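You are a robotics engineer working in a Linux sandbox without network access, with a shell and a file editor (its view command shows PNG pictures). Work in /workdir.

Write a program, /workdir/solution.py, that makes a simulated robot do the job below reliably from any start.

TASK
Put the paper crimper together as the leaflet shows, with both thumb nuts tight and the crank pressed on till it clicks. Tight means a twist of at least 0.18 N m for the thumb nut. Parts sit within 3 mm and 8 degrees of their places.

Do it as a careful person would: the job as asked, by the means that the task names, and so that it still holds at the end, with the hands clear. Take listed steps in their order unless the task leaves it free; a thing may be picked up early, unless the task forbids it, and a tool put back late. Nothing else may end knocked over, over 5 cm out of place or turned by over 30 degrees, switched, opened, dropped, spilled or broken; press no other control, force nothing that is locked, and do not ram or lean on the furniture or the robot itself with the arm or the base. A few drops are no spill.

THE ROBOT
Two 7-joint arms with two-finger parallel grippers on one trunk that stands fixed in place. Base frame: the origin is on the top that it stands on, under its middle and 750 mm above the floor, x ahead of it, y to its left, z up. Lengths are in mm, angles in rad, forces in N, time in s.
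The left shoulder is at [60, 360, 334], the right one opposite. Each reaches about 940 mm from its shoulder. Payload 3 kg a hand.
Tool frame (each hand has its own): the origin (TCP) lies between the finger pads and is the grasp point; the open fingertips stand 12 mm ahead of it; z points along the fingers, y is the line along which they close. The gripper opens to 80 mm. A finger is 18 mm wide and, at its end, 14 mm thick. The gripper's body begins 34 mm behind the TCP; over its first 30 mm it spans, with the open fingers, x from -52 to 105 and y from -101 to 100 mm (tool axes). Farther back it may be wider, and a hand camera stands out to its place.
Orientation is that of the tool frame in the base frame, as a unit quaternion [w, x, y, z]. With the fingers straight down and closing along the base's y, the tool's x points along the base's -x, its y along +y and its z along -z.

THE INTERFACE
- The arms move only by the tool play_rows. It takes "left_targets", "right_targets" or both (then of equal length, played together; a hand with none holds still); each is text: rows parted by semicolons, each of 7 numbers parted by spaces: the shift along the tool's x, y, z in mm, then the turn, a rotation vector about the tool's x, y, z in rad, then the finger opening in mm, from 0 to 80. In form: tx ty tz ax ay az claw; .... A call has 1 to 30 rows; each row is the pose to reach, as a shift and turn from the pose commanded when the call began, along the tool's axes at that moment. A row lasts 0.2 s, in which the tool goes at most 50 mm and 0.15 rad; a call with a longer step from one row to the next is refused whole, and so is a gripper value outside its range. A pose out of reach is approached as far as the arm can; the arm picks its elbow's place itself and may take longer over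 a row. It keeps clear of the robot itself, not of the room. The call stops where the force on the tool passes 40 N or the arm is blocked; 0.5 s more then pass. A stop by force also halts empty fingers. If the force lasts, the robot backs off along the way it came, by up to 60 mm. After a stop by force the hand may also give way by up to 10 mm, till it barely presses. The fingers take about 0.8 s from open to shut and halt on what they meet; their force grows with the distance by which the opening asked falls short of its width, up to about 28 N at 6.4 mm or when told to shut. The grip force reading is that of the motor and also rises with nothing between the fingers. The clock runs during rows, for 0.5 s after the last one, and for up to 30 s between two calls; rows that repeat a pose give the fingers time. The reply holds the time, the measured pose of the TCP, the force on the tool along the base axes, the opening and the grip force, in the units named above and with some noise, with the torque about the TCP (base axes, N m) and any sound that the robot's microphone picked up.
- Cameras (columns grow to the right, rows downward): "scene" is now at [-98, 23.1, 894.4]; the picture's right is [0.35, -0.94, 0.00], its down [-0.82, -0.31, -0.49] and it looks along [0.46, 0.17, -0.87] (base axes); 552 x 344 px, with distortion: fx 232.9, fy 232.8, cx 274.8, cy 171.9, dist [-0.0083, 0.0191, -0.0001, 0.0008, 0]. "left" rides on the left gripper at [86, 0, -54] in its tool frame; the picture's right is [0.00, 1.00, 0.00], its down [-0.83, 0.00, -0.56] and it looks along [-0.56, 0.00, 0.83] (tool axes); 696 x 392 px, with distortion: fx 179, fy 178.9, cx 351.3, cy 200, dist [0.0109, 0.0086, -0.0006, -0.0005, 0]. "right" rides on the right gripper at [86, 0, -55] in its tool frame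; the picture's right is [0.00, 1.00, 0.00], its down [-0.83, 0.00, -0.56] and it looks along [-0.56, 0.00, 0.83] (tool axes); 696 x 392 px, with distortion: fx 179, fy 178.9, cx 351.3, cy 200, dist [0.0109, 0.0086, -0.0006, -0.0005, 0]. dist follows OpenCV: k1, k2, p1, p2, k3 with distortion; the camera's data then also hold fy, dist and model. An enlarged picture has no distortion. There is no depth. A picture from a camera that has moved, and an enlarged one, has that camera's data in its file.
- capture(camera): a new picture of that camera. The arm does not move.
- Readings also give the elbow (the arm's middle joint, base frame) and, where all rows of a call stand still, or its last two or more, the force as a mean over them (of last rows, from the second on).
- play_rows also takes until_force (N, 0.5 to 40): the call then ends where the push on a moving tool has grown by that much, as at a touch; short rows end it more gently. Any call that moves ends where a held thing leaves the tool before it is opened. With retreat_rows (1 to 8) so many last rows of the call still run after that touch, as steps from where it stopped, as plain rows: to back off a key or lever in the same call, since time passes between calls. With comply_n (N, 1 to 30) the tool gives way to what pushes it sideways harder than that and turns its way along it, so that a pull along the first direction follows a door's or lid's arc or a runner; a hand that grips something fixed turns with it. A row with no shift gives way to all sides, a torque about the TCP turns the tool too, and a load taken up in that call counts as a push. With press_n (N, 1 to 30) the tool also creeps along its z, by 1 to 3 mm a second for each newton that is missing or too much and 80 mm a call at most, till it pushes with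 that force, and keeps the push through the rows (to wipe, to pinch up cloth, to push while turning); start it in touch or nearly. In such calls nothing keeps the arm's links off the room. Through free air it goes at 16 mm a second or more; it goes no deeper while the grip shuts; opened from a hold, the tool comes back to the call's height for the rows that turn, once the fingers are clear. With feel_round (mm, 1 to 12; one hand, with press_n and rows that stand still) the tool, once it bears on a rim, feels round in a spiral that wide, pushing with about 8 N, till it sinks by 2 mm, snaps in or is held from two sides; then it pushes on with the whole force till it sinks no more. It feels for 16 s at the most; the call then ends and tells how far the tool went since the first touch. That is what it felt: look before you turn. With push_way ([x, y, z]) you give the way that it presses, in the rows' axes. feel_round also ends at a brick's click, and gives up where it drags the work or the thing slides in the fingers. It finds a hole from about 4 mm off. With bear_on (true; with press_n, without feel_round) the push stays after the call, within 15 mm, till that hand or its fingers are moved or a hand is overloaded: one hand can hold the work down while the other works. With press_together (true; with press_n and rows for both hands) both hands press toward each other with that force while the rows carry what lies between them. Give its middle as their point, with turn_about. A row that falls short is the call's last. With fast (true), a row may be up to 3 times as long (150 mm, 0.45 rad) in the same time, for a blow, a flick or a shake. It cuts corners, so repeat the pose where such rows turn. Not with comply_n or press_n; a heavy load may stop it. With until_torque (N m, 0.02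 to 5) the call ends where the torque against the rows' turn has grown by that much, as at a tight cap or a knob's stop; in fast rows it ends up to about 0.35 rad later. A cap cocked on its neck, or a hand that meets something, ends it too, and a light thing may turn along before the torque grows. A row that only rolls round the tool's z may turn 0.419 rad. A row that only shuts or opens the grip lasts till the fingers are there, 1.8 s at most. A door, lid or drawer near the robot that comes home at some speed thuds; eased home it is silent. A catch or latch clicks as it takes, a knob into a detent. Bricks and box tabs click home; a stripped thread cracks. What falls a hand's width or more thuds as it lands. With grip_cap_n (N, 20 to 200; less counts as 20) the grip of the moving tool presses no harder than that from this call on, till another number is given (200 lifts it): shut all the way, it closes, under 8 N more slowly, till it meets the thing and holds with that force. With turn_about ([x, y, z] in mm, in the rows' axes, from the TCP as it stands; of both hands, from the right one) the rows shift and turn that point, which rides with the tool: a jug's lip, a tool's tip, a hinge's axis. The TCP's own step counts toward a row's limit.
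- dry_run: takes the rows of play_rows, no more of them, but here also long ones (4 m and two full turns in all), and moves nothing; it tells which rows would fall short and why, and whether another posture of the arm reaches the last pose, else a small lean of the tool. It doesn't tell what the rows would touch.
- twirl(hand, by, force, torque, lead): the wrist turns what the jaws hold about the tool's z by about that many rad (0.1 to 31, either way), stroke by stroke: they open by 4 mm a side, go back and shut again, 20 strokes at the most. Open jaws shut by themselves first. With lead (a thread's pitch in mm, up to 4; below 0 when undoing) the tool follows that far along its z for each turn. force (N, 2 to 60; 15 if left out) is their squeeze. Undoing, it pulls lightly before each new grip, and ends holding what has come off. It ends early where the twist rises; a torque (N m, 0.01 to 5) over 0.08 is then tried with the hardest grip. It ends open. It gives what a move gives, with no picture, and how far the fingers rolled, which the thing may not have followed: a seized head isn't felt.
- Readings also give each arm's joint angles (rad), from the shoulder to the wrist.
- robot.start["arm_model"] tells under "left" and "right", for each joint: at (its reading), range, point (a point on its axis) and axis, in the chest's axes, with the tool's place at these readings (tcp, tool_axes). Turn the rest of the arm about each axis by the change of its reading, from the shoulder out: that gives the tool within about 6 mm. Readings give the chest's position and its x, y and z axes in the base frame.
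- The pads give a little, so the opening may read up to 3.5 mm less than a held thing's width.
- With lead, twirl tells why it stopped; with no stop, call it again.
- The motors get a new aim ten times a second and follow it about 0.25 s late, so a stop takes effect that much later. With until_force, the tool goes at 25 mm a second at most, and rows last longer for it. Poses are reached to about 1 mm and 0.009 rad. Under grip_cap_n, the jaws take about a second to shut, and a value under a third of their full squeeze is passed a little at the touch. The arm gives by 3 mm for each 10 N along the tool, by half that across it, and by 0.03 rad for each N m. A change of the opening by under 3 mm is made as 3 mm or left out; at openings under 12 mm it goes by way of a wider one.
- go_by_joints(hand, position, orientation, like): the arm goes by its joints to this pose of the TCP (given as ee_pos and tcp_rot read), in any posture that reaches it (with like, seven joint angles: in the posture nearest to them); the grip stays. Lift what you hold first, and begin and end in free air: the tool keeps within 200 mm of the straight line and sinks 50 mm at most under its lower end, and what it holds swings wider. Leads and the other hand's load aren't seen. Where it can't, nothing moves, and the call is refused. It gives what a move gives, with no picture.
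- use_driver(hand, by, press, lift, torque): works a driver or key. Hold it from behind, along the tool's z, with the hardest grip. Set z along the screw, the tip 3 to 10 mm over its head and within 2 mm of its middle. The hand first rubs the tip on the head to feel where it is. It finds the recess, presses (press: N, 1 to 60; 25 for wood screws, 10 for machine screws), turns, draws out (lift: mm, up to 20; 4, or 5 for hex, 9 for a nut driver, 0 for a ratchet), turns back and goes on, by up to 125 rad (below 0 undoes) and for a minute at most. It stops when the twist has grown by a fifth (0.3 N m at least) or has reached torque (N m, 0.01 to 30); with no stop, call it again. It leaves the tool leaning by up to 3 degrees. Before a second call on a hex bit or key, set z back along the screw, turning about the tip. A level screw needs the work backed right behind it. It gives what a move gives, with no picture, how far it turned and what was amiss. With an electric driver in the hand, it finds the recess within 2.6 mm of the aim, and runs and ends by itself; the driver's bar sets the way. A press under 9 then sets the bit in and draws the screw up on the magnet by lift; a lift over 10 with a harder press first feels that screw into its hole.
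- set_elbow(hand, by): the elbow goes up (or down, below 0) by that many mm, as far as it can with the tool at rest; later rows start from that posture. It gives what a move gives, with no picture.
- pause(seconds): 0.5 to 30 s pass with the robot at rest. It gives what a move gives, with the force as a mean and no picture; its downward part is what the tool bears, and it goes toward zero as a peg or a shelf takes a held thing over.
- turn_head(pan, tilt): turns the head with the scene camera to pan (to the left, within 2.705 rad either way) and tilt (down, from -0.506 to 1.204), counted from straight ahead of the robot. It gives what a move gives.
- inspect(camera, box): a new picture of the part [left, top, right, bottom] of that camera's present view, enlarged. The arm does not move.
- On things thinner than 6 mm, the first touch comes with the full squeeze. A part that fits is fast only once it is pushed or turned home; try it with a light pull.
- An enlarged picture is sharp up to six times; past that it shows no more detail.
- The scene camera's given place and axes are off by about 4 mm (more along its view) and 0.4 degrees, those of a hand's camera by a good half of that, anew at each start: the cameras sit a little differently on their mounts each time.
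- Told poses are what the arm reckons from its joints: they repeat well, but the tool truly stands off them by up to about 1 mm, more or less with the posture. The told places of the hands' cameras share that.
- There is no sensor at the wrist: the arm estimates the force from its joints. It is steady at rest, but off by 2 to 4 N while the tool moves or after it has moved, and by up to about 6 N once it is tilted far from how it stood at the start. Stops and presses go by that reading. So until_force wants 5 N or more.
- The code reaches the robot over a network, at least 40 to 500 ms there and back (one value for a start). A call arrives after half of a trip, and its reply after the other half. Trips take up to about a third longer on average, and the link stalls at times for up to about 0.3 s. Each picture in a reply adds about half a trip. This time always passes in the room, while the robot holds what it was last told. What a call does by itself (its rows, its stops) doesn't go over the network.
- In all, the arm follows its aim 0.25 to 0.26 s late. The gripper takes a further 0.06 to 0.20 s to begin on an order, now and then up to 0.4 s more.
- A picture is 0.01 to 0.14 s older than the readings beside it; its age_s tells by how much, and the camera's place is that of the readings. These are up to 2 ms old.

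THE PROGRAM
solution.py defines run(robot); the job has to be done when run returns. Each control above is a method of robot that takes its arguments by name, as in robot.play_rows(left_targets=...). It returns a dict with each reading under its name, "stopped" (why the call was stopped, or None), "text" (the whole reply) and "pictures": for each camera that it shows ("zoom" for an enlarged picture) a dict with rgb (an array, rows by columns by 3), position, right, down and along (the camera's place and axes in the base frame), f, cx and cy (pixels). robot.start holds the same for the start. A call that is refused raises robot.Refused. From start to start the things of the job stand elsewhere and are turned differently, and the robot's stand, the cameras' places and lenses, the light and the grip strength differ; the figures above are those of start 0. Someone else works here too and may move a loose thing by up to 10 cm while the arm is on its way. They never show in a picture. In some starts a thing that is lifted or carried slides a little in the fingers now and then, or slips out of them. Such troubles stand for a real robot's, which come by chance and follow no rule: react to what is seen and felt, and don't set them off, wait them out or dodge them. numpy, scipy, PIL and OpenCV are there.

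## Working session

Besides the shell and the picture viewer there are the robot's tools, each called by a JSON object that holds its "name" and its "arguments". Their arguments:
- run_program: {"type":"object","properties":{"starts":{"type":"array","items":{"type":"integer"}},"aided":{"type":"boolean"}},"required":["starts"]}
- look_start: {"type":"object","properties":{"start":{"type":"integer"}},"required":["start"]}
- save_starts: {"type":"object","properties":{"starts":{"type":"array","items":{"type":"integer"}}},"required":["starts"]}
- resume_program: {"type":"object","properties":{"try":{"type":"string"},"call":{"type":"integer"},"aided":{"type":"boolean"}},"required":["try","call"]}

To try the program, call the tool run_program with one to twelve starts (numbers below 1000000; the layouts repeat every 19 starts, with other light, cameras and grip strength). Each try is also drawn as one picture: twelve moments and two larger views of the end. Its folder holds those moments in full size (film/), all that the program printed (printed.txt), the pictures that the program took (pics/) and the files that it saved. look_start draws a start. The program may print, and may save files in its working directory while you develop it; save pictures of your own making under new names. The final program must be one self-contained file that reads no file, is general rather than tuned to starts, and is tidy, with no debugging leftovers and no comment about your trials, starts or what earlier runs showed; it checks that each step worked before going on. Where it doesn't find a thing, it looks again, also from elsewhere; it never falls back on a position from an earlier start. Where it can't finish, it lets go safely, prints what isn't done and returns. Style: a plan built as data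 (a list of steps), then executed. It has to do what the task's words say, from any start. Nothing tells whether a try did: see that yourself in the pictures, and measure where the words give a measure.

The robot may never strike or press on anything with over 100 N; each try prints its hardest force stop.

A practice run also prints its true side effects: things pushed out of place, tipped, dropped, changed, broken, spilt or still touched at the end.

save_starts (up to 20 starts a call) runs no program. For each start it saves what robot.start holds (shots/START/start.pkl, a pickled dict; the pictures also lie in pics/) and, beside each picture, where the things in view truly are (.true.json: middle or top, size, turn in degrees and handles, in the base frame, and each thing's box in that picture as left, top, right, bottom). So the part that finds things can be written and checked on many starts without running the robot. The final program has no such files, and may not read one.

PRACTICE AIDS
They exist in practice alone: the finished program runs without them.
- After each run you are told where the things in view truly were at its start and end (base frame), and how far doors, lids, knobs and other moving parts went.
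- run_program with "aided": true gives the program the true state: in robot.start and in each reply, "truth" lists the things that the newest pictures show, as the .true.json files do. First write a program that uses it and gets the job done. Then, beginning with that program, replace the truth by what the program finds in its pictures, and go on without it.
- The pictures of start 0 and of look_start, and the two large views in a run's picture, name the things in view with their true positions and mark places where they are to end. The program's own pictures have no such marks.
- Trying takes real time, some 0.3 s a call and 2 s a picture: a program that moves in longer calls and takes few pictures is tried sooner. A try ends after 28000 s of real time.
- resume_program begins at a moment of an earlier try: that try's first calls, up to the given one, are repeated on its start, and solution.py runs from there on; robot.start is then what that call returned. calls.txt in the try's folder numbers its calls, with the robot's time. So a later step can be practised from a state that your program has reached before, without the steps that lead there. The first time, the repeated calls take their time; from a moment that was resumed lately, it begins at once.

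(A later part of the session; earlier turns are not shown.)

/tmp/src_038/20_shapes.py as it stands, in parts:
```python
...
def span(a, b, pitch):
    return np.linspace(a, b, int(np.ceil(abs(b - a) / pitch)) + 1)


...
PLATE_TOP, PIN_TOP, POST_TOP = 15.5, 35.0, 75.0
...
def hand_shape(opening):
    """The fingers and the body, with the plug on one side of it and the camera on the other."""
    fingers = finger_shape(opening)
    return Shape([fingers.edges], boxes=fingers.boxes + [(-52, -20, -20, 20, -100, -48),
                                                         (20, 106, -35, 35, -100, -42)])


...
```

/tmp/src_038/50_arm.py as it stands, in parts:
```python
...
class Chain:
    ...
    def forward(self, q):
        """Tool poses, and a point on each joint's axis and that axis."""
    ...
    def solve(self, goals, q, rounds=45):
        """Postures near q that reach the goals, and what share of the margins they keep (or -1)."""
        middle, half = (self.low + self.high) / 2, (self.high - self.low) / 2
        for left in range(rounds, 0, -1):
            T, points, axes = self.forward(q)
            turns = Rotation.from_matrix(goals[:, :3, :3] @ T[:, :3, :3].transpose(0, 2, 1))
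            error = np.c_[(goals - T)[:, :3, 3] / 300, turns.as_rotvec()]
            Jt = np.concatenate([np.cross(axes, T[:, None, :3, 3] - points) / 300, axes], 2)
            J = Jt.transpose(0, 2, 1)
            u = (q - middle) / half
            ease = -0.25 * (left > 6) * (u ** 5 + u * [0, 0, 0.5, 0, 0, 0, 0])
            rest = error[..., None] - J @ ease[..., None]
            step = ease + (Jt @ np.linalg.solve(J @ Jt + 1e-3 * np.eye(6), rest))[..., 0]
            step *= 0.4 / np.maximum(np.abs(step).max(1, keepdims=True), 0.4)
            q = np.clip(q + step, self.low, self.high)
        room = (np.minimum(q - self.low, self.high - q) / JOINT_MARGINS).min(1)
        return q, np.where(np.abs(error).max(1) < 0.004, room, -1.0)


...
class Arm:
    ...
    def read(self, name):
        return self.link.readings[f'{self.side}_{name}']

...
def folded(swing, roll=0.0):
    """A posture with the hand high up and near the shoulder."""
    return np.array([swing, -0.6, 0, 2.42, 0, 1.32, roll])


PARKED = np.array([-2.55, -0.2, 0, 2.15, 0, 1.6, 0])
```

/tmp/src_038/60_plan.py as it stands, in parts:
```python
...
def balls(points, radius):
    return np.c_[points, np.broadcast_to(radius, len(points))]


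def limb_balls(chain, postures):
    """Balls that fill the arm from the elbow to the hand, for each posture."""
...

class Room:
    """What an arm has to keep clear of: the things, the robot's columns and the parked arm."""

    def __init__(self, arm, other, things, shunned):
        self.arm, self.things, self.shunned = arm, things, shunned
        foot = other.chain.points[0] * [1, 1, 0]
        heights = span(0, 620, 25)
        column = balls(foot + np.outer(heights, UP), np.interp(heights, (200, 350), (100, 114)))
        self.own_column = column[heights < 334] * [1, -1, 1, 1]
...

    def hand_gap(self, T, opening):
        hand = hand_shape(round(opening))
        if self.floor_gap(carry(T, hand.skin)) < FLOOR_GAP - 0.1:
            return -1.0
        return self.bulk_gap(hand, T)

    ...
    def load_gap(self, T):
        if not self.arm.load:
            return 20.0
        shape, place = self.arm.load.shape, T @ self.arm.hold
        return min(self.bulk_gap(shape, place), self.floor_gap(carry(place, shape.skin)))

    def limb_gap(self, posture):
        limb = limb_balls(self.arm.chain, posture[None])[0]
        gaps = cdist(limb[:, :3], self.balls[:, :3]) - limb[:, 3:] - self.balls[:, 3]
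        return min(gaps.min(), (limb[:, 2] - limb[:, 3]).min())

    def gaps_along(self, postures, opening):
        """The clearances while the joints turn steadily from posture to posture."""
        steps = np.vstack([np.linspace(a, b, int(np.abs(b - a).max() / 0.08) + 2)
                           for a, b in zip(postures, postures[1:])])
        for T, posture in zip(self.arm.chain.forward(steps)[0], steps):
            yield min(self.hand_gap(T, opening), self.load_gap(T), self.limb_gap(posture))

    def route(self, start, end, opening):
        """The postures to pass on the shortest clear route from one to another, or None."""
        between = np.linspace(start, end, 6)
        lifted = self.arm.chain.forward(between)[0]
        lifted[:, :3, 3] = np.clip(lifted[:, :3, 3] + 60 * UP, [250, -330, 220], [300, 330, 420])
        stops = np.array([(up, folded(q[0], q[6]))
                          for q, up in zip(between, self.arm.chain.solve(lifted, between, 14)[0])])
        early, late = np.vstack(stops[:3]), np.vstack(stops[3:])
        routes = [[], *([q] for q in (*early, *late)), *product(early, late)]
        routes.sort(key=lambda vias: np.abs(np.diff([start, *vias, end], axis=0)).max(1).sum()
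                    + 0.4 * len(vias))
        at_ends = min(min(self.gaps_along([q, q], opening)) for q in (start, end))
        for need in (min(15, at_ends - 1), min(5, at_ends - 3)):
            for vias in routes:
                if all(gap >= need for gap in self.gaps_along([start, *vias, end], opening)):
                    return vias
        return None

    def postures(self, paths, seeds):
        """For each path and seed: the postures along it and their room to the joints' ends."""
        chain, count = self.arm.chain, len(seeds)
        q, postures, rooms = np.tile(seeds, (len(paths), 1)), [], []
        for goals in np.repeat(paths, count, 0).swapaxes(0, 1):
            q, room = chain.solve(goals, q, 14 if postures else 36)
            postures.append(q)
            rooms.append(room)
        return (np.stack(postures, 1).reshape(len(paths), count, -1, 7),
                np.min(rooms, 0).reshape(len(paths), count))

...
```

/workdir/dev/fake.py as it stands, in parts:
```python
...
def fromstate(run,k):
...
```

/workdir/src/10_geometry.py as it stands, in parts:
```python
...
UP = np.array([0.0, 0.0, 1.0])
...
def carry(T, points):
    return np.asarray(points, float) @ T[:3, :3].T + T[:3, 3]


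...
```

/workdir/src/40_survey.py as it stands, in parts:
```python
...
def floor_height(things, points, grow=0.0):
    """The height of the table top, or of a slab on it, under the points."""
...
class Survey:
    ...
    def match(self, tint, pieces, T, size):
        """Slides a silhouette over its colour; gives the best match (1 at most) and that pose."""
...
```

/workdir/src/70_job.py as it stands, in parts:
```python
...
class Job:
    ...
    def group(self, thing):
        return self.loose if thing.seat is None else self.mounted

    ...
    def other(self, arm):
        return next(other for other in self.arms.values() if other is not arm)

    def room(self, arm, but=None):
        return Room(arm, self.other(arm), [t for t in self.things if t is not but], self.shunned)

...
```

```bash
cd /workdir && cat dev/t45.py; echo ------; cat dev/t46.py; echo -----; cat dev/t8/all8.sh 2>/dev/null || cat dev/all8.sh; echo ----; cat dev/t8.py | head -60; cat dev/fake.py; cat dev/env.py; ls /tmp/routes_*; cat dev/t47.py dev/t28.py dev/replay.py
```

```text
exec(open('dev/fake.py').read())
job=fromstate('040_start10',7)
arm=job.arms['right']; room=job.room(arm)
lf=next(t for t in job.loose if t.kind=='leaflet'); print(show(lf.pose))
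a=folded(-0.6); b=np.array([1.23, 0.63, -0.0, 1.44, 0.0, 1.07, 0.7]); c=np.array([1.22, 0.77, -0.0, 1.47, 0.0, 0.9, 0.7])
lr=Room(arm,job.other(arm),[lf],[])
for q in np.linspace(a,b,21):
    T=arm.chain.forward(q[None])[0][0]
    hs=carry(T,hand_shape(70).skin); lb=limb_balls(arm.chain,q[None])[0]
    print(T[:3,3].round(), T[:3,2].round(2),'hand gap %.0f limb %.0f'%(cdist(hs,lf.skin).min(), (cdist(lb[:,:3],lf.skin)-lb[:,3:]).min()), 'room %.0f %.0f'%(room.hand_gap(T,70),room.limb_gap(q)))
------
exec(open('dev/fake.py').read())
import re,os
rows=[]
for run in sorted(sum([glob.glob('runs/%s*'%p) for p in sys.argv[1:]],[])):
    name=run[5:]
    if not os.path.exists(run+'/state_03.pkl'): continue
    job=fromstate(name,3); lf=next((t for t in job.loose if t.kind=='leaflet'),None)
    if lf is None: continue
    dur={}; prev=0
    for l in open(run+'/calls.txt'):
        w=l.split()
        try: dur[int(w[0])]=float(w[1])-prev; prev=float(w[1])
        except: pass
    last={'l':None,'r':None}
    for l in open(run+'/trace.txt'):
        m=re.match(r'   (\d+) t\d+ (go_b|play) (.*) -> ([lr]) (\[.*?\])',l)
        if not m: continue
        s=m.group(4); arm=job.arms['left' if s=='l' else 'right']; p=np.array(eval(m.group(5)))
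        if m.group(2)=='go_b':
            q=np.array(eval(re.search(r'like=(\[.*?\])',l).group(1)))
            if last[s] is not None:
                q0,p0=last[s]; T0=arm.chain.forward(q0[None])[0][0]
                if norm(T0[:3,3]-p0)<120:
                    Ts=arm.chain.forward(np.linspace(q0,q,25))[0]; P=Ts[:,:3,3]; d=P[-1]-P[0]
                    u=np.clip((P-P[0])@d/max(d@d,1),0,1); dev=norm(P-P[0]-u[:,None]*d,axis=1).max()
                    gaps=np.array([cdist(carry(T,hand_shape(70).skin[::3]),lf.skin[::2]).min() if T[0,3]>250 else 300 for T in Ts])
                    rows.append((name,int(m.group(1)),dev,P[:,0].max(),P[:,0].max()-max(P[0,0],P[-1,0]),gaps.min(),min(gaps[0],gaps[-1]),min(P[0,2],P[-1,2])-P[:,2].min(),np.abs(q-q0).max(),dur.get(int(m.group(1)),0)))
            last[s]=(q,p)
        elif last[s] is not None: last[s]=(last[s][0],p)
pickle.dump(rows,open('/tmp/routes_%s.pk'%sys.argv[1],'wb'))
-----
export OMP_NUM_THREADS=1 OPENBLAS_NUM_THREADS=1; (timeout 550 python3 dev/t8.py 0 1 2 3 4 5 6 7 8 9 > /tmp/a.txt 2>&1 &  timeout 550 python3 dev/t8.py 10 11 12 13 14 15 16 17 18 > /tmp/b.txt 2>&1; wait); cat /tmp/a.txt /tmp/b.txt
----
exec(open('dev/fake.py').read())
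def desc(g,kind):
    H=inv(g.grip.tool); p=-np.degrees(np.arctan2(-H[0,2],-H[2,2])); s=g.arm.side[0]
    if g.grip.spare>4: s+=' FLAT%d'%g.grip.width
    elif abs(p)>1: s+=' p%.0f'%p
    if kind=='crank' and g.grip.tool[0,3]>30: s+=' knob'
    if g.grip.cant: s+=' c%d'%g.grip.cant
    return s+(' k%.1f'%g.way.cost if g.way.cost>.8 else '')
class Stop(Exception): pass
for n in map(int,sys.argv[1:]):
    job=make(n); out='%d'%n; t0=time.time()
    for name,act,*a in PLAN:
        if act is Job.mount:
            kind,x=a; th=min((t for t in job.loose if t.kind==kind),key=lambda t:lean(t.pose)>20); out+='|'+kind[:3]
            for rep in range(3):
                g=job.choose_grasp(th,x); rel=None
                if g is None: out+=' NONE'; break
                arm=g.arm; room=job.room(arm,but=th); setq(job,arm.side,g.way.posture); setq(job,job.other(arm).side,PARKED); out+=' '+desc(g,kind)
                look=way_to_look(job.room(arm),th.middle,())
                if look.cost>1.5: out+=' LOOK%.1f'%look.cost
                if g.direct:
                    w2,rel=way_to_seat(room,kind,inv(g.grip.tool),g.grip.width,job.seats(kind,x))
                    out+=(' s%.1f'%w2.cost if w2.cost>1.3 else '')+(' d%.0f'%(rel[2,3]-PARTS[kind].seat) if rel[2,3]-PARTS[kind].seat>1 else ''); break
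                job.loose.remove(th); arm.load=th; arm.hold=inv(g.grip.tool); arm.taken_from=g.place; job.link.readings[arm.side+'_width']=g.grip.width
                job.rise=lambda a:None
                def tr(arm,way): raise Stop(way)
                job.travel=tr; t1=time.time()
                try: job.set_aside(arm,x)
                except Stop as e: w=e.args[0]
                arm.load=None; job.loose.append(th)
                if w is NO_WAY: out+=' NOREST'; break
                th.pose=shift(z=-CARRY_HEIGHT)@w.goal@arm.hold; out+=' ->%s(%.0fs)'%(th.middle[:2].round(),time.time()-t1)
            if rel is None: rel=job.seats(kind,x)[0]
            job.loose.remove(th); th.seat=inv(job.base.pose)@rel; th.seat[2,3]=62.5 if kind=='thumb nut' else PARTS[kind].seat; job.mounted.append(th); job.place_base(job.base.pose)
    print(out.replace('|idl r|','|').replace('|dri r|','|').replace('|sle l|','|').replace('|thu l|','|').replace('|bri r|','|'),'%.0fs'%(time.time()-t0),flush=True)
exec(open('dev/env.py').read())
FOUND=pickle.load(open('dev/found.pkl','rb')); D=pickle.load(open('dev/survey.pkl','rb'))
TN={'base':'crimper base','leaflet':'crimper leaflet','bridge':'bridge plate','sleeve':'spacer sleeve'}
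class Fake:
    class Refused(Exception): pass
    def __init__(s,n): s.start=pickle.load(open(f'shots/{n}/start.pkl','rb'))
def setq(job,side,q): job.link.readings[side+'_joint angles']=list(q)
def make(n):
    job=Job(Fake(n))
    for k,T,r in FOUND[n]:
        th=Thing(k,T)
        if k=='base': job.base=th; continue
        if k in PARTS:
            t=min([t for t in D[n]['truth'] if t['name']==TN.get(k,k)],key=lambda t:norm(th.middle[:2]-t['centre'][:2]))
            if t['tilt']<2 or k=='bridge':
                th.pose=pose([*t['centre'][:2],t['foot_top_z'][0]])@turn('z',heading(T))
            else:
                z=T[:3,2].copy(); az=np.degrees(np.arctan2(z[1],z[0])); R=turn('z',az)@turn('y',t['tilt'])
                if k not in('sleeve','thumb nut'): R=R@turn('z',heading(inv(R)@T))
                th.pose=pose(t['centre']-carry(R,th.shape.middle))@R
                p=th.skin; th.pose=shift(z=-(p[:,2]-floor_height([Thing(a,b) for a,b,_ in FOUND[n]],p)).min())@th.pose
        job.loose.append(th)
    setq(job,'left',PARKED); setq(job,'right',folded(-.6))
    return job
def fromstate(run,k):
    st=pickle.load(open('runs/%s/state_%02d.pkl'%(run,k),'rb'))
    F=Fake.__new__(Fake); F.start=st['start']; job=Job(F)
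    def th(d):
        t=Thing(d[0],d[1]); t.rivals,t.seat=d[2:4]; return t
    job.base=th(st['base']); job.loose=[th(d) for d in st['loose']]; job.mounted=[th(d) for d in st['mounted']]
    setq(job,'left',PARKED); setq(job,'right',folded(-.6))
    return job
import pickle,sys,glob,time
sys.path.insert(0,"/workdir/dev")
for f in sorted(glob.glob('/workdir/src/[1-7]*.py')): exec(open(f).read())
from show import grid
np.set_printoptions(precision=2,suppress=True,linewidth=200)
def show(T): return '%s lean %.2f yaw %.2f'%(T[:3,3],lean(T),heading(T))
def draw(view,items,around=()):
    img=view.rgb.copy()
    for (shape,T),col in zip(items,[(0,255,0),(0,255,255),(255,0,255),(255,255,0)]*9):
        for u in view.seen(shape,T,around)[1]: cv2.circle(img,tuple(int(round(v*16)) for v in u),14,col,-1,cv2.LINE_AA,4)
    return img
/tmp/routes_038.pk
/tmp/routes_040.pk
exec(open('/workdir/dev/replay.py').read())
d=load('/workdir/runs/040_start13/o022_drive_roller.pkl'); S=SHAPES['drive roller']
for r in [np.eye(4)]+d['rivals']:
    T=d['before']@r; F=fit(d['views'],S,T,[6,6,2,6,6,10],d['around'],5)
    print(carry(T,[0,0,18]).round(),T[:3,2].round(2),'->',carry(F,[0,0,18]).round(),F[:3,2].round(2),'%.2f'%support(d['views'],S,F,d['around']))
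# replay recorded close looks: t28.py pattern [perturb-degrees] [part k n]
exec(open('dev/replay.py').read())
import re,collections,os
pat=sys.argv[1]; deg=float(sys.argv[2]); k,n=map(int,sys.argv[3:5]) if len(sys.argv)>3 else (0,1)
rng=np.random.default_rng(5); R=collections.defaultdict(list); i=0
for f in sorted(glob.glob('runs/0[3-9][0-9]_*/trace.txt')):
    for l in open(f):
        m=re.match(r' LOCATE (o\d+_(\w+)) (True|False) .* sup ([\d.]+) mid \[(.*?)\] TRUE \[(.*?)\] yaw (\S+) tilt (\S+)\s+(onbase)?',l)
        if not m or m.group(2)=='base' or not re.search(pat,f+m.group(1)+('*' if m.group(9) else '')): continue
        i+=1
        if i%n!=k: continue
        d=load(os.path.dirname(f)+'/'+m.group(1)+'.pkl'); th=Thing(d['kind'],d['before']); th.rivals=d['rivals']; th.seat=np.eye(4) if m.group(9) or any(k==d['kind'] and norm(d['before'][:2,3]-(d['around'][0].pose@S)[:2,3])<3 for k,S in d['mounted']) else None
        tr=np.array(m.group(6).split(','),float); tilt=float(m.group(8))
        if deg: th.pose=jolts(th.shape,th.pose,deg,rng,1)[0]; th.rivals=[]
        there=norm(Thing(d['kind'],d['before']).middle-tr)<25
        t0=time.time(); ok=locate(d['views'],th,d['around']); dt=time.time()-t0; s=support(d['views'],*th,d['around'])
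        err=th.middle-tr; dl=abs(lean(th.pose)-tilt)
        if d['kind'] in('sleeve','bridge'): dl=min(dl,abs(180-lean(th.pose)-tilt))
        good=norm(err)<(3.2 if d['kind']!='crank' else 4.5) and dl<7
        R[d['kind']+('*' if m.group(9) else '')].append((ok,s,dt,good,there))
        if (ok and not good) or (there and not ok) or (dt>3 and not deg): print(f.split('/')[1],m.group(1),'was',m.group(3),m.group(4),'now',ok,'%.2f'%s,'err',err.round(1),'lean %.0f/%.0f'%(lean(th.pose),tilt),'there' if there else 'gone','%.1fs'%dt,flush=True)
for kk,v in sorted(R.items()):
    v=np.array(v,float); g=v[(v[:,0]>0)&(v[:,3]>0)]
    print('%-14s n %d good %d wrong %d missed %d sup'%(kk,len(v),len(g),((v[:,0]>0)&(v[:,3]==0)).sum(),((v[:,0]==0)&(v[:,4]>0)).sum()),np.percentile(g[:,1],[0,5,50]).round(2) if len(g) else '','t %.1f'%v[:,2].mean())
exec(open('/workdir/dev/env.py').read())
def load(f):
    d=pickle.load(open(f,'rb')); vs=[]
    for v in d['views']:
        rgb=cv2.imdecode(v['png'],1); T=v['told']
        w=View(dict(rgb=rgb,position=T[:3,3],right=T[:3,0],down=T[:3,1],along=T[:3,2],f=v['f'],cx=v['centre'][0],cy=v['centre'][1]))
        w.pose=v['pose']; w.screens=[(SHAPES[k] if isinstance(k,str) else finger_shape(round(k,1)),T) for k,T in v['screens']]
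        vs.append(w)
    d['views']=vs
    if 'around' in d: d['around']=[Thing(k,T) for k,T in d['around']]
    return d
def out(ims,f='/workdir/dev/out.jpg'):
    cv2.imwrite(f,np.hstack(ims)[:,:,::-1])
```

```bash
cd /workdir && cp -r src /tmp/src_040 && python3 - <<'EOF'
import re
p='src/60_plan.py'; s=open(p).read()
old=s[s.index("class Room:"):s.index("    def hand_gap(self, T, opening):")]
new='''def ball_gap(shape, T, every, most=20.0):
    """The least distance from a shape's boxes and rods to any of the balls."""
    near = every[norm(every[:, :3] - carry(T, shape.middle), axis=1) - every[:, 3]
                 < shape.radius + most]
    local, gap = carry(inv(T), near[:, :3]), most
    beyond = [np.maximum(box[0::2] - local, local - box[1::2]) for box in shape.boxes]
    beyond += [np.c_[norm(local[:, :2] - (x, y), axis=1) - radius,
                     np.maximum(foot - local[:, 2], local[:, 2] - top)]
               for x, y, radius, foot, top in shape.rods]
    for out in beyond:
        distance = norm(np.maximum(out, 0), axis=1) + np.minimum(out.max(1), 0) - near[:, 3]
        gap = distance.min(initial=gap)
    return gap


def strays(points):
    """Whether a way of the tool bends so far from the straight line that the arm would leave it."""
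    chord = points[-1] - points[0]
    shares = np.clip((points - points[0]) @ chord / max(chord @ chord, 1), 0, 1)
    return (norm(points - points[0] - np.outer(shares, chord), axis=1).max() > 180
            or points[:, 2].min() < points[[0, -1], 2].min() - 40)


class Room:
    """What an arm has to keep clear of: the things, the robot's columns and the parked arm."""

    def __init__(self, arm, other, things, shunned):
        self.arm, self.things, self.shunned = arm, things, shunned
        foot = other.chain.points[0] * [1, 1, 0]
        heights = span(0, 620, 25)
        column = balls(foot + np.outer(heights, UP), np.interp(heights, (200, 350), (100, 114)))
        self.own_column = column[heights < 334] * [1, -1, 1, 1]
        self.balls = np.vstack([balls(np.outer(span(0, 850, 30), UP), 65), column,
                                limb_balls(other.chain, PARKED[None])[0] + [0, 0, 0, 30],
                                *map(thing_balls, things)])
        self.leaflets = [balls(thing.skin, 3) for thing in things if thing.kind == 'leaflet']

    def floor_gap(self, points):
        low = points[points[:, 2] < points[:, 2].min() + PLATE_TOP]
        return (low[:, 2] - floor_height(self.things, low, grow=1.5)).min()

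    def bulk_gap(self, shape, T):
        """The least distance from a shape to anything but the floor."""
        return ball_gap(shape, T, np.vstack([self.balls, self.own_column]))

'''
s=s.replace(old,new)
old=s[s.index("    def gaps_along(self, postures, opening):"):s.index("    def route(self")]
new='''    def arm_gap(self, T, posture, opening):
        return min(self.hand_gap(T, opening), self.load_gap(T), self.limb_gap(posture))

    def is_clear(self, postures, opening, need):
        """Whether the arm keeps that clearance while its joints turn from posture to posture.

        The leaflet tips over easily, so a long swing has to give it a wider berth.
        """
        legs = [np.linspace(a, b, int(np.abs(b - a).max() / 0.08) + 2)
                for a, b in zip(postures, postures[1:])]
        tools = [self.arm.chain.forward(leg)[0] for leg in legs]
        if any(strays(leg[:, :3, 3]) for leg in tools):
            return False
        tools = np.vstack(tools)
        berths = np.clip(cdist(tools[:, :3, 3], tools[[0, -1], :3, 3]).min(1) / 5 - 15, 0, 55)
        hand = hand_shape(round(opening))
        return (all(ball_gap(hand, T, leaflet, need + berth) >= need + berth
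                    for T, berth in zip(tools, berths) for leaflet in self.leaflets)
                and all(self.arm_gap(T, posture, opening) >= need
                        for T, posture in zip(tools, np.vstack(legs))))

'''
s=s.replace(old,new)
old=s[s.index("        at_ends = min(min(self.gaps_along"):s.index("    def postures(self")]
new='''        at_ends = min(self.arm_gap(T, q, opening) for T, q in zip(tools[::5], (start, end)))
        return next((vias for need in (min(15, at_ends - 1), min(5, at_ends - 3)) for vias in routes
                     if self.is_clear([start, *vias, end], opening, need)), None)

'''
s=s.replace(old,new)
s=s.replace('''        lifted = self.arm.chain.forward(between)[0]
        lifted[:, :3, 3] = np.clip(''','''        tools = self.arm.chain.forward(between)[0]
        lifted = tools.copy()
        lifted[:, :3, 3] = np.clip(''')
open(p,'w').write(s)
EOF
grep -n "gaps_along" src/*.py dev/trace.py; sed -n '/def route/,/def postures/p' src/60_plan.py
cat > dev/t48.py <<'EOF'
# replay recorded journeys with the present route planner: t48.py runprefix...
exec(open('dev/fake.py').read())
import re,os
rows=[]
for run in sorted(sum([glob.glob('runs/%s*'%p) for p in sys.argv[1:]],[])):
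    name=run[5:]
    if not os.path.exists(run+'/state_03.pkl'): continue
    job=fromstate(name,3)
    last={'l':None,'r':None}; seq=[]; prevgo=None
    for l in open(run+'/trace.txt'):
        m=re.match(r'STEP (\d+)',l)
        if m and int(m.group(1))>=3 and os.path.exists(run+'/state_%02d.pkl'%int(m.group(1))): job=fromstate(name,int(m.group(1))); step=int(m.group(1))
        m=re.match(r'   (\d+) t\d+ (go_b|play) (.*) -> ([lr]) (\[.*?\]).* w ([\d.]+)',l)
        if not m: continue
        s=m.group(4); p=np.array(eval(m.group(5)))
        if m.group(2)=='go_b':
            q=np.array(eval(re.search(r'like=(\[.*?\])',l).group(1)))
            if np.abs(q-PARKED).max()<.1: last[s]=None; continue
            if last[s] is not None:
                if prevgo==(s,int(m.group(1))-1) and seq and seq[-1][1]==s: seq[-1][3]=q; seq[-1][5]+=1
                else: seq.append([job,s,last[s],q,float(m.group(6)),1,int(m.group(1))])
            last[s]=q; prevgo=(s,int(m.group(1)))
    none=0; legs=[0,0]; t0=time.time()
    for job,s,a,b,w,n,call in seq:
        arm=job.arms['left' if s=='l' else 'right']
        v=job.room(arm).route(a,b,w)
        if v is None: none+=1; print('  none',name,call,s,a,b,arm.chain.forward(np.array([a,b]))[0][:,:3,3].round().tolist())
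        else: legs[0]+=n; legs[1]+=len(v)+1
    print(name,len(seq),'none',none,'legs was/now',legs,'%.0fs'%(time.time()-t0),flush=True)
EOF
export OMP_NUM_THREADS=1; (timeout 550 python3 dev/t48.py 040 > /tmp/a.txt 2>&1 & timeout 550 python3 dev/t48.py 038 > /tmp/b.txt 2>&1; wait); cat /tmp/a.txt /tmp/b.txt
```

```text
    def route(self, start, end, opening):
        """The postures to pass on the shortest clear route from one to another, or None."""
        between = np.linspace(start, end, 6)
        tools = self.arm.chain.forward(between)[0]
        lifted = tools.copy()
        lifted[:, :3, 3] = np.clip(lifted[:, :3, 3] + 60 * UP, [250, -330, 220], [300, 330, 420])
        stops = np.array([(up, folded(q[0], q[6]))
                          for q, up in zip(between, self.arm.chain.solve(lifted, between, 14)[0])])
        early, late = np.vstack(stops[:3]), np.vstack(stops[3:])
        routes = [[], *([q] for q in (*early, *late)), *product(early, late)]
        routes.sort(key=lambda vias: np.abs(np.diff([start, *vias, end], axis=0)).max(1).sum()
                    + 0.4 * len(vias))
        at_ends = min(self.arm_gap(T, q, opening) for T, q in zip(tools[::5], (start, end)))
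        return next((vias for need in (min(15, at_ends - 1), min(5, at_ends - 3)) for vias in routes
                     if self.is_clear([start, *vias, end], opening, need)), None)

    def postures(self, paths, seeds):
040_start1 52 none 0 legs was/now [68, 68] 2s
040_start10 60 none 0 legs was/now [71, 86] 2s
040_start12 44 none 0 legs was/now [55, 58] 1s
  none 040_start13 47 r [1.26 0.78 0.01 1.41 0.24 1.22 0.62] [ 1.24  0.52  0.03  1.9   0.46  0.71 -1.7 ] [[223.0, 295.0, 126.0], [220.0, 260.0, 133.0]]
040_start13 42 none 1 legs was/now [65, 65] 2s
040_start15 40 none 0 legs was/now [59, 60] 1s
040_start16 50 none 0 legs was/now [73, 77] 2s
040_start17 56 none 0 legs was/now [75, 74] 2s
040_start19 46 none 0 legs was/now [53, 65] 1s
040_start22 55 none 0 legs was/now [72, 78] 1s
040_start4 70 none 0 legs was/now [90, 100] 2s
040_start5 64 none 0 legs was/now [91, 92] 2s
040_start7 48 none 0 legs was/now [66, 70] 2s
  none 038_start10 197 r [ 0.97  0.09 -0.01  2.56 -0.04  0.85 -0.06] [-0.97  0.75  1.68  2.8  -1.14  0.84 -3.  ] [[278.0, -56.0, 117.0], [265.0, -80.0, 136.0]]
038_start10 56 none 1 legs was/now [64, 80] 2s
038_start11 47 none 0 legs was/now [69, 73] 2s
038_start13 63 none 0 legs was/now [77, 89] 2s
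038_start14 43 none 0 legs was/now [59, 63] 1s
038_start18 68 none 0 legs was/now [96, 97] 2s
038_start19 55 none 0 legs was/now [75, 81] 1s
038_start2 43 none 0 legs was/now [57, 64] 1s
038_start20 50 none 0 legs was/now [64, 70] 1s
038_start25 37 none 0 legs was/now [49, 49] 1s
038_start3 50 none 0 legs was/now [68, 70] 1s
038_start8 42 none 0 legs was/now [58, 59] 1s
  none 038_start9 53 r [1.21 0.92 0.03 1.22 0.33 1.15 1.07] [ 1.22  1.01  0.06  0.99  0.21  1.35 -1.63] [[254.0, 346.0, 113.0], [246.0, 358.0, 133.0]]
038_start9 59 none 1 legs was/now [76, 80] 2s
```

```bash
cd /workdir && cat > dev/t49.py <<'EOF'
exec(open('dev/fake.py').read())
cases=[('040_start13',3,'right',[1.26,0.78,0.01,1.41,0.24,1.22,0.62],[1.24,0.52,0.03,1.9,0.46,0.71,-1.7],70),
('038_start10',8,'right',[0.97,0.09,-0.01,2.56,-0.04,0.85,-0.06],[-0.97,0.75,1.68,2.8,-1.14,0.84,-3.],70),
('038_start9',3,'right',[1.21,0.92,0.03,1.22,0.33,1.15,1.07],[1.22,1.01,0.06,0.99,0.21,1.35,-1.63],53)]
s0=strays
for run,k,side,a,b,w in cases:
    job=fromstate(run,k); room=job.room(job.arms[side]); a,b=np.array(a),np.array(b)
    T=room.arm.chain.forward(np.array([a,b]))[0]
    print(run,[round(room.arm_gap(t,q,w),1) for t,q in zip(T,(a,b))])
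    strays=s0; print(' new',room.route(a,b,w))
    strays=lambda p:False; print(' nostray',room.route(a,b,w))
    room.leaflets=[]; print(' old',room.route(a,b,w))
EOF
python3 dev/t49.py; grep -n -B3 -A3 "^   47 t" runs/040_start13/trace.txt | cut -c1-260;  grep -n -B3 -A3 "^   53 t" runs/038_start9/trace.txt | cut -c1-260; grep -n -B3 -A4 "^   197 t" runs/038_start10/trace.txt | cut -c1-260
```

```text
040_start13 [np.float64(5.4), np.float64(20.0)]
 new None
 nostray None
 old None
50- GRASP idler roller ('right', 'grip', [6], 'w', 46, 'cant', 0, 'cost 1.2', 'direct', True, '[197.67 274.84  44.13]', '[-0.17  0.26 -0.95]') 0.3s
51-   45 t69 play right_t=2 rows ..0 0 0 0 0 0 53 -> r [227.7, 292.7, 123.5] F [-0.1, -0.2, -0.9] Tz -0.01 w 53.0 
52-   46 t74 play right_t=23 rows ..-27.52 -109.28 -10.02 -0 0 -0 53 until_f=10 -> r [308.4, 212.2, 123.2] F [-0.2, 0.2, 0.6] Tz 0.15 w 53.0 
53:   47 t77 go_b like=[0.0, -0.6, 0.0, 2.42, 0.0, 1.32, 0.0] positio=[430.58, -360.13, 419.2] -> r [430.2, -360.3, 419.3] F [0.0, -0.1, -0.3] Tz 0.08 w 53.0 
54- GRASP idler roller ('right', 'grip', [6], 'w', 46, 'cant', 0, 'cost 1.1', 'direct', True, '[198.1  275.3   44.13]', '[-0.27  0.16 -0.95]') 0.3s
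55-   48 t80 go_b like=[1.24, 0.52, 0.03, 1.9, 0.46, 0.71, -1.7] positio=[223.44, 260.49, 133.79] -> r [223.3, 260.5, 133.9] F [0.1, -1.1, 0.6] Tz 0.06 w 53.0 
56- STILL True  idler roller [ 1.84 -0.21 -0.03] across 1.4 sup 0.76
64- GRASP idler roller ('right', 'grip', [6], 'w', 46, 'cant', 0, 'cost 1.1', 'direct', True, '[217.77 347.25  40.98]', '[-0.23  0.01 -0.97]') 0.2s
65-   51 t68 play right_t=2 rows ..0 0 0 0 0 0 53 -> r [253.4, 348.3, 116.5] F [-1.8, 0.6, -1.0] Tz 0.09 w 52.9 
66-   52 t73 play right_t=21 rows ..-62.94 -79.72 -22.78 -0 -0 -0 53 until_f=10 -> r [320.1, 269.0, 117.3] F [-0.8, -0.2, -1.4] Tz 0.09 w 52.9 
67:   53 t76 go_b like=[0.0, -0.6, 0.0, 2.42, 0.0, 1.32, 0.0] positio=[430.36, -360.1, 419.0] -> r [430.6, -360.2, 419.2] F [-0.1, -0.6, -1.1] Tz -0.02 w 52.9 
68- GRASP idler roller ('right', 'grip', [6], 'w', 46, 'cant', 0, 'cost 1.1', 'direct', True, '[218.09 347.79  40.87]', '[-0.29 -0.11 -0.95]') 0.2s
69-   54 t80 go_b like=[1.22, 1.01, 0.06, 0.99, 0.21, 1.35, -1.63] positio=[245.99, 358.32, 130.18] -> r [245.7, 358.7, 129.8] F [0.3, -0.5, -1.8] Tz 0.03 w 52.9 
70- STILL True  idler roller [-0.14  0.3   0.01] across 0.3 sup 0.82
225- LOCATE o023_crank True [ 231.51 -113.22   15.53] lean 90.8 yaw 12.2 moved [0.32 0.5  0.16] sup 0.70 mid [ 253.3 -133.    14.8] TRUE [255.0, -132.0, 15.0] yaw 12.0 tilt 90  0.4s
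226- GRASP sleeve ('right', 'grip', [0], 'w', 18, 'cant', 0, 'cost 1.2', 'direct', True, '[263.24 -82.27  39.18]', '[-0. -0. -1.]') 1.7s
227-   196 t274 play right_t=2 rows ..0 0 0 0 0 0 25 -> r [279.8, -52.8, 118.8] F [-0.8, 0.6, -0.9] Tz 0.08 w 25.6 
228:   197 t278 go_b like=[0.03, -0.41, 0.91, 2.62, 0.16, 1.32, -1.83] positio=[250.0, -131.49, 219.81] -> r [250.3, -131.3, 220.1] F [1.7, 0.5, 0.3] Tz -0.22 w 25.6 
229-   198 t280 go_b like=[-0.97, 0.75, 1.68, 2.8, -1.14, 0.84, -3.0] positio=[263.24, -82.27, 133.99] -> r [263.6, -82.3, 134.5] F [-1.0, -1.1, -2.4] Tz 0.0 w 25.6 
230- STILL True  sleeve [ 1.19 -0.58 -0.01] across 1.3 sup 0.85
231-   200 dry_run 
232-   201 t281 play right_t=1 rows ..-0 0 40 -0 0 0 25 -> r [262.7, -83.0, 94.2] F [-0.4, 0.7, -2.6] Tz 0.05 w 25.6 Traceback (most recent call last):
  File "/workdir/dev/t49.py", line 7, in <module>
    job=fromstate(run,k); room=job.room(job.arms[side]); a,b=np.array(a),np.array(b)
  File "<string>", line 26, in fromstate
FileNotFoundError: [Errno 2] No such file or directory: 'runs/038_start10/state_08.pkl'
```

```bash
cd /workdir && cat > dev/t50.py <<'EOF'
# routes between recorded postures and the folded ones: old rule against new
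exec(open('dev/fake.py').read())
import re,os
s0=strays
for run in sorted(sum([glob.glob('runs/%s*'%p) for p in sys.argv[1:]],[])):
    name=run[5:]
    if not os.path.exists(run+'/state_03.pkl'): continue
    job=fromstate(name,3); seq=[]
    for l in open(run+'/trace.txt'):
        m=re.match(r'STEP (\d+)',l)
        if m and int(m.group(1))>=3 and os.path.exists(run+'/state_%02d.pkl'%int(m.group(1))): job=fromstate(name,int(m.group(1)))
        m=re.match(r'   (\d+) t\d+ (go_b) (.*) -> ([lr]) (\[.*?\]).* w ([\d.]+)',l)
        if not m: continue
        q=np.array(eval(re.search(r'like=(\[.*?\])',l).group(1)))
        if np.abs(q-PARKED).max()>.1 and abs(q[1]+.6)>.01: seq.append((job,m.group(4),q,float(m.group(6)),m.group(1)))
    bad=0; t0=time.time(); n=0
    for job,s,q,w,call in seq:
        arm=job.arms['left' if s=='l' else 'right']; room=job.room(arm)
        for a,b in ((q,folded(-.9)),(q,folded(0)),(folded(-.6),q)):
            strays=s0; n+=1
            if room.route(a,b,w) is None:
                strays=lambda p:False; r2=job.room(arm); r2.leaflets=[]
                old=r2.route(a,b,w); bad+=1
                print('  none',name,call,s,a,b,arm.chain.forward(q[None])[0][0,:3,3].round(),'old',None if old is None else len(old), 'nostray', room.route(a,b,w) is not None)
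    print(name,n,'none',bad,'%.0fs'%(time.time()-t0),flush=True)
EOF
export OMP_NUM_THREADS=1; (timeout 550 python3 dev/t50.py 040 036 > /tmp/a.txt 2>&1 & timeout 550 python3 dev/t50.py 038 037 > /tmp/b.txt 2>&1; wait); cat /tmp/a.txt /tmp/b.txt | cut -c1-220
```

```text
036_start40 114 none 0 3s
036_start41 123 none 0 4s
  none 036_start46 184 r [-1.91  0.63  2.57  2.9   2.32 -0.58 -1.03] [-0.9  -0.6   0.    2.42  0.    1.32  0.  ] [ 304. -276.  217.] old 1 nostray True
  none 036_start46 184 r [-1.91  0.63  2.57  2.9   2.32 -0.58 -1.03] [ 0.   -0.6   0.    2.42  0.    1.32  0.  ] [ 304. -276.  217.] old 1 nostray True
  none 036_start46 184 r [-0.6  -0.6   0.    2.42  0.    1.32  0.  ] [-1.91  0.63  2.57  2.9   2.32 -0.58 -1.03] [ 304. -276.  217.] old 2 nostray True
036_start46 150 none 3 8s
036_start47 126 none 0 4s
036_start49 138 none 0 4s
036_start50 105 none 0 3s
036_start51 129 none 0 4s
036_start52 105 none 0 3s
  none 036_start53 134 l [-1.1   0.59  1.7   2.8  -1.01  0.71 -2.91] [-0.9  -0.6   0.    2.42  0.    1.32  0.  ] [302. 106. 133.] old 1 nostray True
  none 036_start53 134 l [-1.1   0.59  1.7   2.8  -1.01  0.71 -2.91] [ 0.   -0.6   0.    2.42  0.    1.32  0.  ] [302. 106. 133.] old 1 nostray True
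  none 036_start53 134 l [-0.6  -0.6   0.    2.42  0.    1.32  0.  ] [-1.1   0.59  1.7   2.8  -1.01  0.71 -2.91] [302. 106. 133.] old 1 nostray True
036_start53 144 none 3 5s
036_start54 123 none 0 5s
036_start55 129 none 0 4s
036_start56 114 none 0 3s
040_start1 135 none 0 4s
040_start10 141 none 0 4s
040_start12 123 none 0 4s
040_start13 135 none 0 4s
  none 040_start15 133 l [-0.76  0.42  1.76  2.43 -0.35  1.02 -2.39] [-0.9  -0.6   0.    2.42  0.    1.32  0.  ] [287.  -9. 221.] old 1 nostray True
  none 040_start15 133 l [-0.76  0.42  1.76  2.43 -0.35  1.02 -2.39] [ 0.   -0.6   0.    2.42  0.    1.32  0.  ] [287.  -9. 221.] old 0 nostray True
  none 040_start15 133 l [-0.6  -0.6   0.    2.42  0.    1.32  0.  ] [-0.76  0.42  1.76  2.43 -0.35  1.02 -2.39] [287.  -9. 221.] old 1 nostray True
  none 040_start15 134 l [-1.09  0.59  1.7   2.8  -1.    0.71 -2.9 ] [-0.9  -0.6   0.    2.42  0.    1.32  0.  ] [299. 104. 132.] old 1 nostray True
  none 040_start15 134 l [-1.09  0.59  1.7   2.8  -1.    0.71 -2.9 ] [ 0.   -0.6   0.    2.42  0.    1.32  0.  ] [299. 104. 132.] old 1 nostray True
  none 040_start15 134 l [-0.6  -0.6   0.    2.42  0.    1.32  0.  ] [-1.09  0.59  1.7   2.8  -1.    0.71 -2.9 ] [299. 104. 132.] old 1 nostray True
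040_start15 126 none 6 4s
040_start16 165 none 0 5s
040_start17 165 none 0 5s
040_start19 105 none 0 3s
040_start22 144 none 0 4s
040_start4 186 none 0 6s
040_start5 174 none 0 5s
  none 040_start7 130 l [-0.73  0.4   1.72  2.41 -0.34  1.01 -2.43] [-0.9  -0.6   0.    2.42  0.    1.32  0.  ] [296. -13. 220.] old 1 nostray True
  none 040_start7 130 l [-0.73  0.4   1.72  2.41 -0.34  1.01 -2.43] [ 0.   -0.6   0.    2.42  0.    1.32  0.  ] [296. -13. 220.] old 0 nostray True
  none 040_start7 130 l [-0.6  -0.6   0.    2.42  0.    1.32  0.  ] [-0.73  0.4   1.72  2.41 -0.34  1.01 -2.43] [296. -13. 220.] old 1 nostray True
  none 040_start7 131 l [-1.07  0.59  1.68  2.78 -1.01  0.71 -2.95] [-0.9  -0.6   0.    2.42  0.    1.32  0.  ] [307. 100. 134.] old 1 nostray True
  none 040_start7 131 l [-1.07  0.59  1.68  2.78 -1.01  0.71 -2.95] [ 0.   -0.6   0.    2.42  0.    1.32  0.  ] [307. 100. 134.] old 1 nostray True
  none 040_start7 131 l [-0.6  -0.6   0.    2.42  0.    1.32  0.  ] [-1.07  0.59  1.68  2.78 -1.01  0.71 -2.95] [307. 100. 134.] old 1 nostray True
040_start7 144 none 6 5s
037_start0 144 none 0 4s
  none 037_start1 122 l [-0.89  0.54  1.81  2.47 -0.4   1.19 -1.73] [-0.9  -0.6   0.    2.42  0.    1.32  0.  ] [288.  47. 220.] old 1 nostray True
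  none 037_start1 122 l [-0.89  0.54  1.81  2.47 -0.4   1.19 -1.73] [ 0.   -0.6   0.    2.42  0.    1.32  0.  ] [288.  47. 220.] old 1 nostray True
  none 037_start1 122 l [-0.6  -0.6   0.    2.42  0.    1.32  0.  ] [-0.89  0.54  1.81  2.47 -0.4   1.19 -1.73] [288.  47. 220.] old 1 nostray True
  none 037_start1 123 l [-1.16  0.79  1.68  2.82 -1.18  0.87 -3.07] [-0.9  -0.6   0.    2.42  0.    1.32  0.  ] [304. 125. 133.] old 0 nostray True
  none 037_start1 123 l [-1.16  0.79  1.68  2.82 -1.18  0.87 -3.07] [ 0.   -0.6   0.    2.42  0.    1.32  0.  ] [304. 125. 133.] old 1 nostray True
  none 037_start1 123 l [-0.6  -0.6   0.    2.42  0.    1.32  0.  ] [-1.16  0.79  1.68  2.82 -1.18  0.87 -3.07] [304. 125. 133.] old 0 nostray True
  none 037_start1 128 l [-0.87  0.73  1.87  2.55 -0.59  1.28 -2.78] [-0.9  -0.6   0.    2.42  0.    1.32  0.  ] [251.  59. 220.] old 1 nostray True
  none 037_start1 128 l [-0.87  0.73  1.87  2.55 -0.59  1.28 -2.78] [ 0.   -0.6   0.    2.42  0.    1.32  0.  ] [251.  59. 220.] old 1 nostray True
  none 037_start1 128 l [-0.6  -0.6   0.    2.42  0.    1.32  0.  ] [-0.87  0.73  1.87  2.55 -0.59  1.28 -2.78] [251.  59. 220.] old 1 nostray True
  none 037_start1 596 l [ 2.73  0.47 -1.86  2.47 -2.59 -0.58 -3.09] [-0.9  -0.6   0.    2.42  0.    1.32  0.  ] [258.  61. 219.] old 1 nostray True
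  none 037_start1 596 l [ 2.73  0.47 -1.86  2.47 -2.59 -0.58 -3.09] [ 0.   -0.6   0.    2.42  0.    1.32  0.  ] [258.  61. 219.] old 1 nostray True
  none 037_start1 596 l [-0.6  -0.6   0.    2.42  0.    1.32  0.  ] [ 2.73  0.47 -1.86  2.47 -2.59 -0.58 -3.09] [258.  61. 219.] old 1 nostray True
  none 037_start1 597 l [ 2.56  0.4  -1.36  2.61 -2.53 -0.3  -2.88] [-0.9  -0.6   0.    2.42  0.    1.32  0.  ] [172.  65. 108.] old 2 nostray True
  none 037_start1 597 l [-0.6  -0.6   0.    2.42  0.    1.32  0.  ] [ 2.56  0.4  -1.36  2.61 -2.53 -0.3  -2.88] [172.  65. 108.] old 2 nostray True
  none 037_start1 605 l [ 2.7   0.47 -1.81  2.44 -2.59 -0.58 -3.06] [-0.9  -0.6   0.    2.42  0.    1.32  0.  ] [257.  49. 220.] old 1 nostray True
  none 037_start1 605 l [-0.6  -0.6   0.    2.42  0.    1.32  0.  ] [ 2.7   0.47 -1.81  2.44 -2.59 -0.58 -3.06] [257.  49. 220.] old 1 nostray True
037_start1 168 none 16 8s
  none 037_start10 158 r [-0.97  0.75  1.68  2.8  -1.14  0.84 -3.  ] [-0.9  -0.6   0.    2.42  0.    1.32  0.  ] [265. -80. 136.] old 2 nostray True
  none 037_start10 158 r [-0.97  0.75  1.68  2.8  -1.14  0.84 -3.  ] [ 0.   -0.6   0.    2.42  0.    1.32  0.  ] [265. -80. 136.] old 2 nostray True
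  none 037_start10 158 r [-0.6  -0.6   0.    2.42  0.    1.32  0.  ] [-0.97  0.75  1.68  2.8  -1.14  0.84 -3.  ] [265. -80. 136.] old 2 nostray True
037_start10 78 none 3 6s
037_start12 147 none 0 4s
037_start13 84 none 0 2s
  none 037_start15 238 l [-0.76  0.41  1.75  2.43 -0.34  1.01 -2.4 ] [-0.9  -0.6   0.    2.42  0.    1.32  0.  ] [290.  -8. 219.] old 1 nostray True
  none 037_start15 238 l [-0.76  0.41  1.75  2.43 -0.34  1.01 -2.4 ] [ 0.   -0.6   0.    2.42  0.    1.32  0.  ] [290.  -8. 219.] old 0 nostray True
  none 037_start15 238 l [-0.6  -0.6   0.    2.42  0.    1.32  0.  ] [-0.76  0.41  1.75  2.43 -0.34  1.01 -2.4 ] [290.  -8. 219.] old 1 nostray True
  none 037_start15 239 l [-1.09  0.58  1.71  2.8  -1.    0.7  -2.91] [-0.9  -0.6   0.    2.42  0.    1.32  0.  ] [299. 101. 134.] old 1 nostray True
  none 037_start15 239 l [-1.09  0.58  1.71  2.8  -1.    0.7  -2.91] [ 0.   -0.6   0.    2.42  0.    1.32  0.  ] [299. 101. 134.] old 1 nostray True
  none 037_start15 239 l [-0.6  -0.6   0.    2.42  0.    1.32  0.  ] [-1.09  0.58  1.71  2.8  -1.    0.7  -2.91] [299. 101. 134.] old 1 nostray True
037_start15 165 none 6 6s
037_start16 159 none 0 5s
037_start17 156 none 0 5s
037_start4 150 none 0 4s
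037_start5 147 none 0 4s
037_start6 159 none 0 6s
  none 037_start7 123 l [-0.73  0.41  1.72  2.41 -0.35  1.01 -2.43] [-0.9  -0.6   0.    2.42  0.    1.32  0.  ] [297. -13. 221.] old 1 nostray True
  none 037_start7 123 l [-0.73  0.41  1.72  2.41 -0.35  1.01 -2.43] [ 0.   -0.6   0.    2.42  0.    1.32  0.  ] [297. -13. 221.] old 0 nostray True
  none 037_start7 123 l [-0.6  -0.6   0.    2.42  0.    1.32  0.  ] [-0.73  0.41  1.72  2.41 -0.35  1.01 -2.43] [297. -13. 221.] old 1 nostray True
  none 037_start7 124 l [-1.07  0.6   1.68  2.78 -1.02  0.72 -2.95] [-0.9  -0.6   0.    2.42  0.    1.32  0.  ] [307. 100. 134.] old 1 nostray True
  none 037_start7 124 l [-1.07  0.6   1.68  2.78 -1.02  0.72 -2.95] [ 0.   -0.6   0.    2.42  0.    1.32  0.  ] [307. 100. 134.] old 1 nostray True
  none 037_start7 124 l [-0.6  -0.6   0.    2.42  0.    1.32  0.  ] [-1.07  0.6   1.68  2.78 -1.02  0.72 -2.95] [307. 100. 134.] old 1 nostray True
037_start7 186 none 6 7s
  none 038_start10 198 r [-0.97  0.75  1.68  2.8  -1.14  0.84 -3.  ] [-0.9  -0.6   0.    2.42  0.    1.32  0.  ] [265. -80. 136.] old 2 nostray True
  none 038_start10 198 r [-0.97  0.75  1.68  2.8  -1.14  0.84 -3.  ] [ 0.   -0.6   0.    2.42  0.    1.32  0.  ] [265. -80. 136.] old 2 nostray True
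  none 038_start10 198 r [-0.6  -0.6   0.    2.42  0.    1.32  0.  ] [-0.97  0.75  1.68  2.8  -1.14  0.84 -3.  ] [265. -80. 136.] old 2 nostray True
038_start10 138 none 3 8s
038_start11 156 none 0 5s
038_start13 168 none 0 5s
038_start14 117 none 0 3s
038_start18 213 none 0 6s
038_start19 147 none 0 4s
038_start2 120 none 0 4s
038_start20 138 none 0 4s
038_start25 126 none 0 5s
038_start3 159 none 0 5s
038_start8 123 none 0 3s
038_start9 177 none 0 5s
```

```bash
cd /workdir && python3 - <<'EOF'
p='src/60_plan.py'; s=open(p).read()
old=s[s.index("def strays(points):"):s.index("class Room:")]
s=s.replace(old,'')
old=s[s.index("        legs = [np.linspace(a, b, int("):s.index("    def postures(self")]
new='''        steps = np.vstack([np.linspace(a, b, int(np.abs(b - a).max() / 0.08) + 2)
                           for a, b in zip(postures, postures[1:])])
        tools, hand = self.arm.chain.forward(steps)[0], hand_shape(round(opening))
        extra = np.clip(cdist(tools[:, :3, 3], tools[[0, -1], :3, 3]).min(1) / 5 - 15, 0, 55)
        return (all(ball_gap(hand, T, leaflet, berth) >= berth
                    for T, berth in zip(tools, need + extra) for leaflet in self.leaflets)
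                and all(self.arm_gap(T, q, opening) >= need for T, q in zip(tools, steps)))

    def route(self, start, end, opening):
        """The postures to pass on the shortest clear route from one to another, or None."""
        chain, between = self.arm.chain, np.linspace(start, end, 6)
        lifted = chain.forward(between)[0]
        at_ends = min(self.arm_gap(T, q, opening) for T, q in zip(lifted[::5], between[::5]))
        lifted[:, :3, 3] = np.clip(lifted[:, :3, 3] + 60 * UP, [250, -330, 220], [300, 330, 420])
        stops = np.array([(up, folded(q[0], q[6]))
                          for q, up in zip(between, chain.solve(lifted, between, 14)[0])])
        early, late = np.vstack(stops[:3]), np.vstack(stops[3:])
        detours = [[], *([q] for q in (*early, *late)), *product(early, late)]
        routes = sorted(([start, *vias, end] for vias in detours), key=lambda route:
                        np.abs(np.diff(route, axis=0)).max(1).sum() + 0.4 * len(route))
        for need, route in product((min(15, at_ends - 1), min(5, at_ends - 3)), routes):
            if self.is_clear(route, opening, need):
                return [q for a, b in zip(route, route[1:]) for q in chain.stages(a, b)][:-1]
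        return None

'''
s=s.replace(old,new)
open(p,'w').write(s)
p='src/50_arm.py'; s=open(p).read()
old='''        return q, np.where(np.abs(error).max(1) < 0.004, room, -1.0)
'''
new=old+'''
    def stages(self, start, end):
        """The postures in which to stop while the joints turn steadily from one to another.

        Where the tool would stray far from the straight line, the robot takes a way of its own.
        """
        between = np.linspace(start, end, 17)
        points = self.forward(between)[0][:, :3, 3]
        astray = cdist(points, np.linspace(points[0], points[-1], 17)).min(1).max()
        if astray < 160 and points[:, 2].min() > points[::16, 2].min() - 35:
            return [end]
        return self.stages(start, between[8]) + self.stages(between[8], end)
'''
assert old in s
s=s.replace(old,new)
open(p,'w').write(s)
EOF
sed -i 's/^s0=strays$//; s/strays=s0; n+=1/n+=1/; s/strays=lambda p:False; r2/r2/' dev/t50.py
export OMP_NUM_THREADS=1; (timeout 550 python3 dev/t50.py 040 036 > /tmp/a.txt 2>&1 & timeout 550 python3 dev/t50.py 038 037 > /tmp/b.txt 2>&1; wait); cat /tmp/a.txt /tmp/b.txt | grep -v "none 0" | cut -c1-220; python3 dev/t48.py 040
```

```text
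040_start1 52 none 0 legs was/now [68, 72] 2s
040_start10 60 none 0 legs was/now [71, 87] 2s
040_start12 44 none 0 legs was/now [55, 60] 1s
  none 040_start13 47 r [1.26 0.78 0.01 1.41 0.24 1.22 0.62] [ 1.24  0.52  0.03  1.9   0.46  0.71 -1.7 ] [[223.0, 295.0, 126.0], [220.0, 260.0, 133.0]]
040_start13 42 none 1 legs was/now [65, 67] 2s
040_start15 40 none 0 legs was/now [59, 61] 1s
040_start16 50 none 0 legs was/now [73, 78] 2s
040_start17 56 none 0 legs was/now [75, 76] 2s
040_start19 46 none 0 legs was/now [53, 66] 1s
040_start22 55 none 0 legs was/now [72, 80] 1s
040_start4 70 none 0 legs was/now [90, 104] 2s
040_start5 64 none 0 legs was/now [91, 93] 2s
040_start7 48 none 0 legs was/now [66, 73] 2s
```

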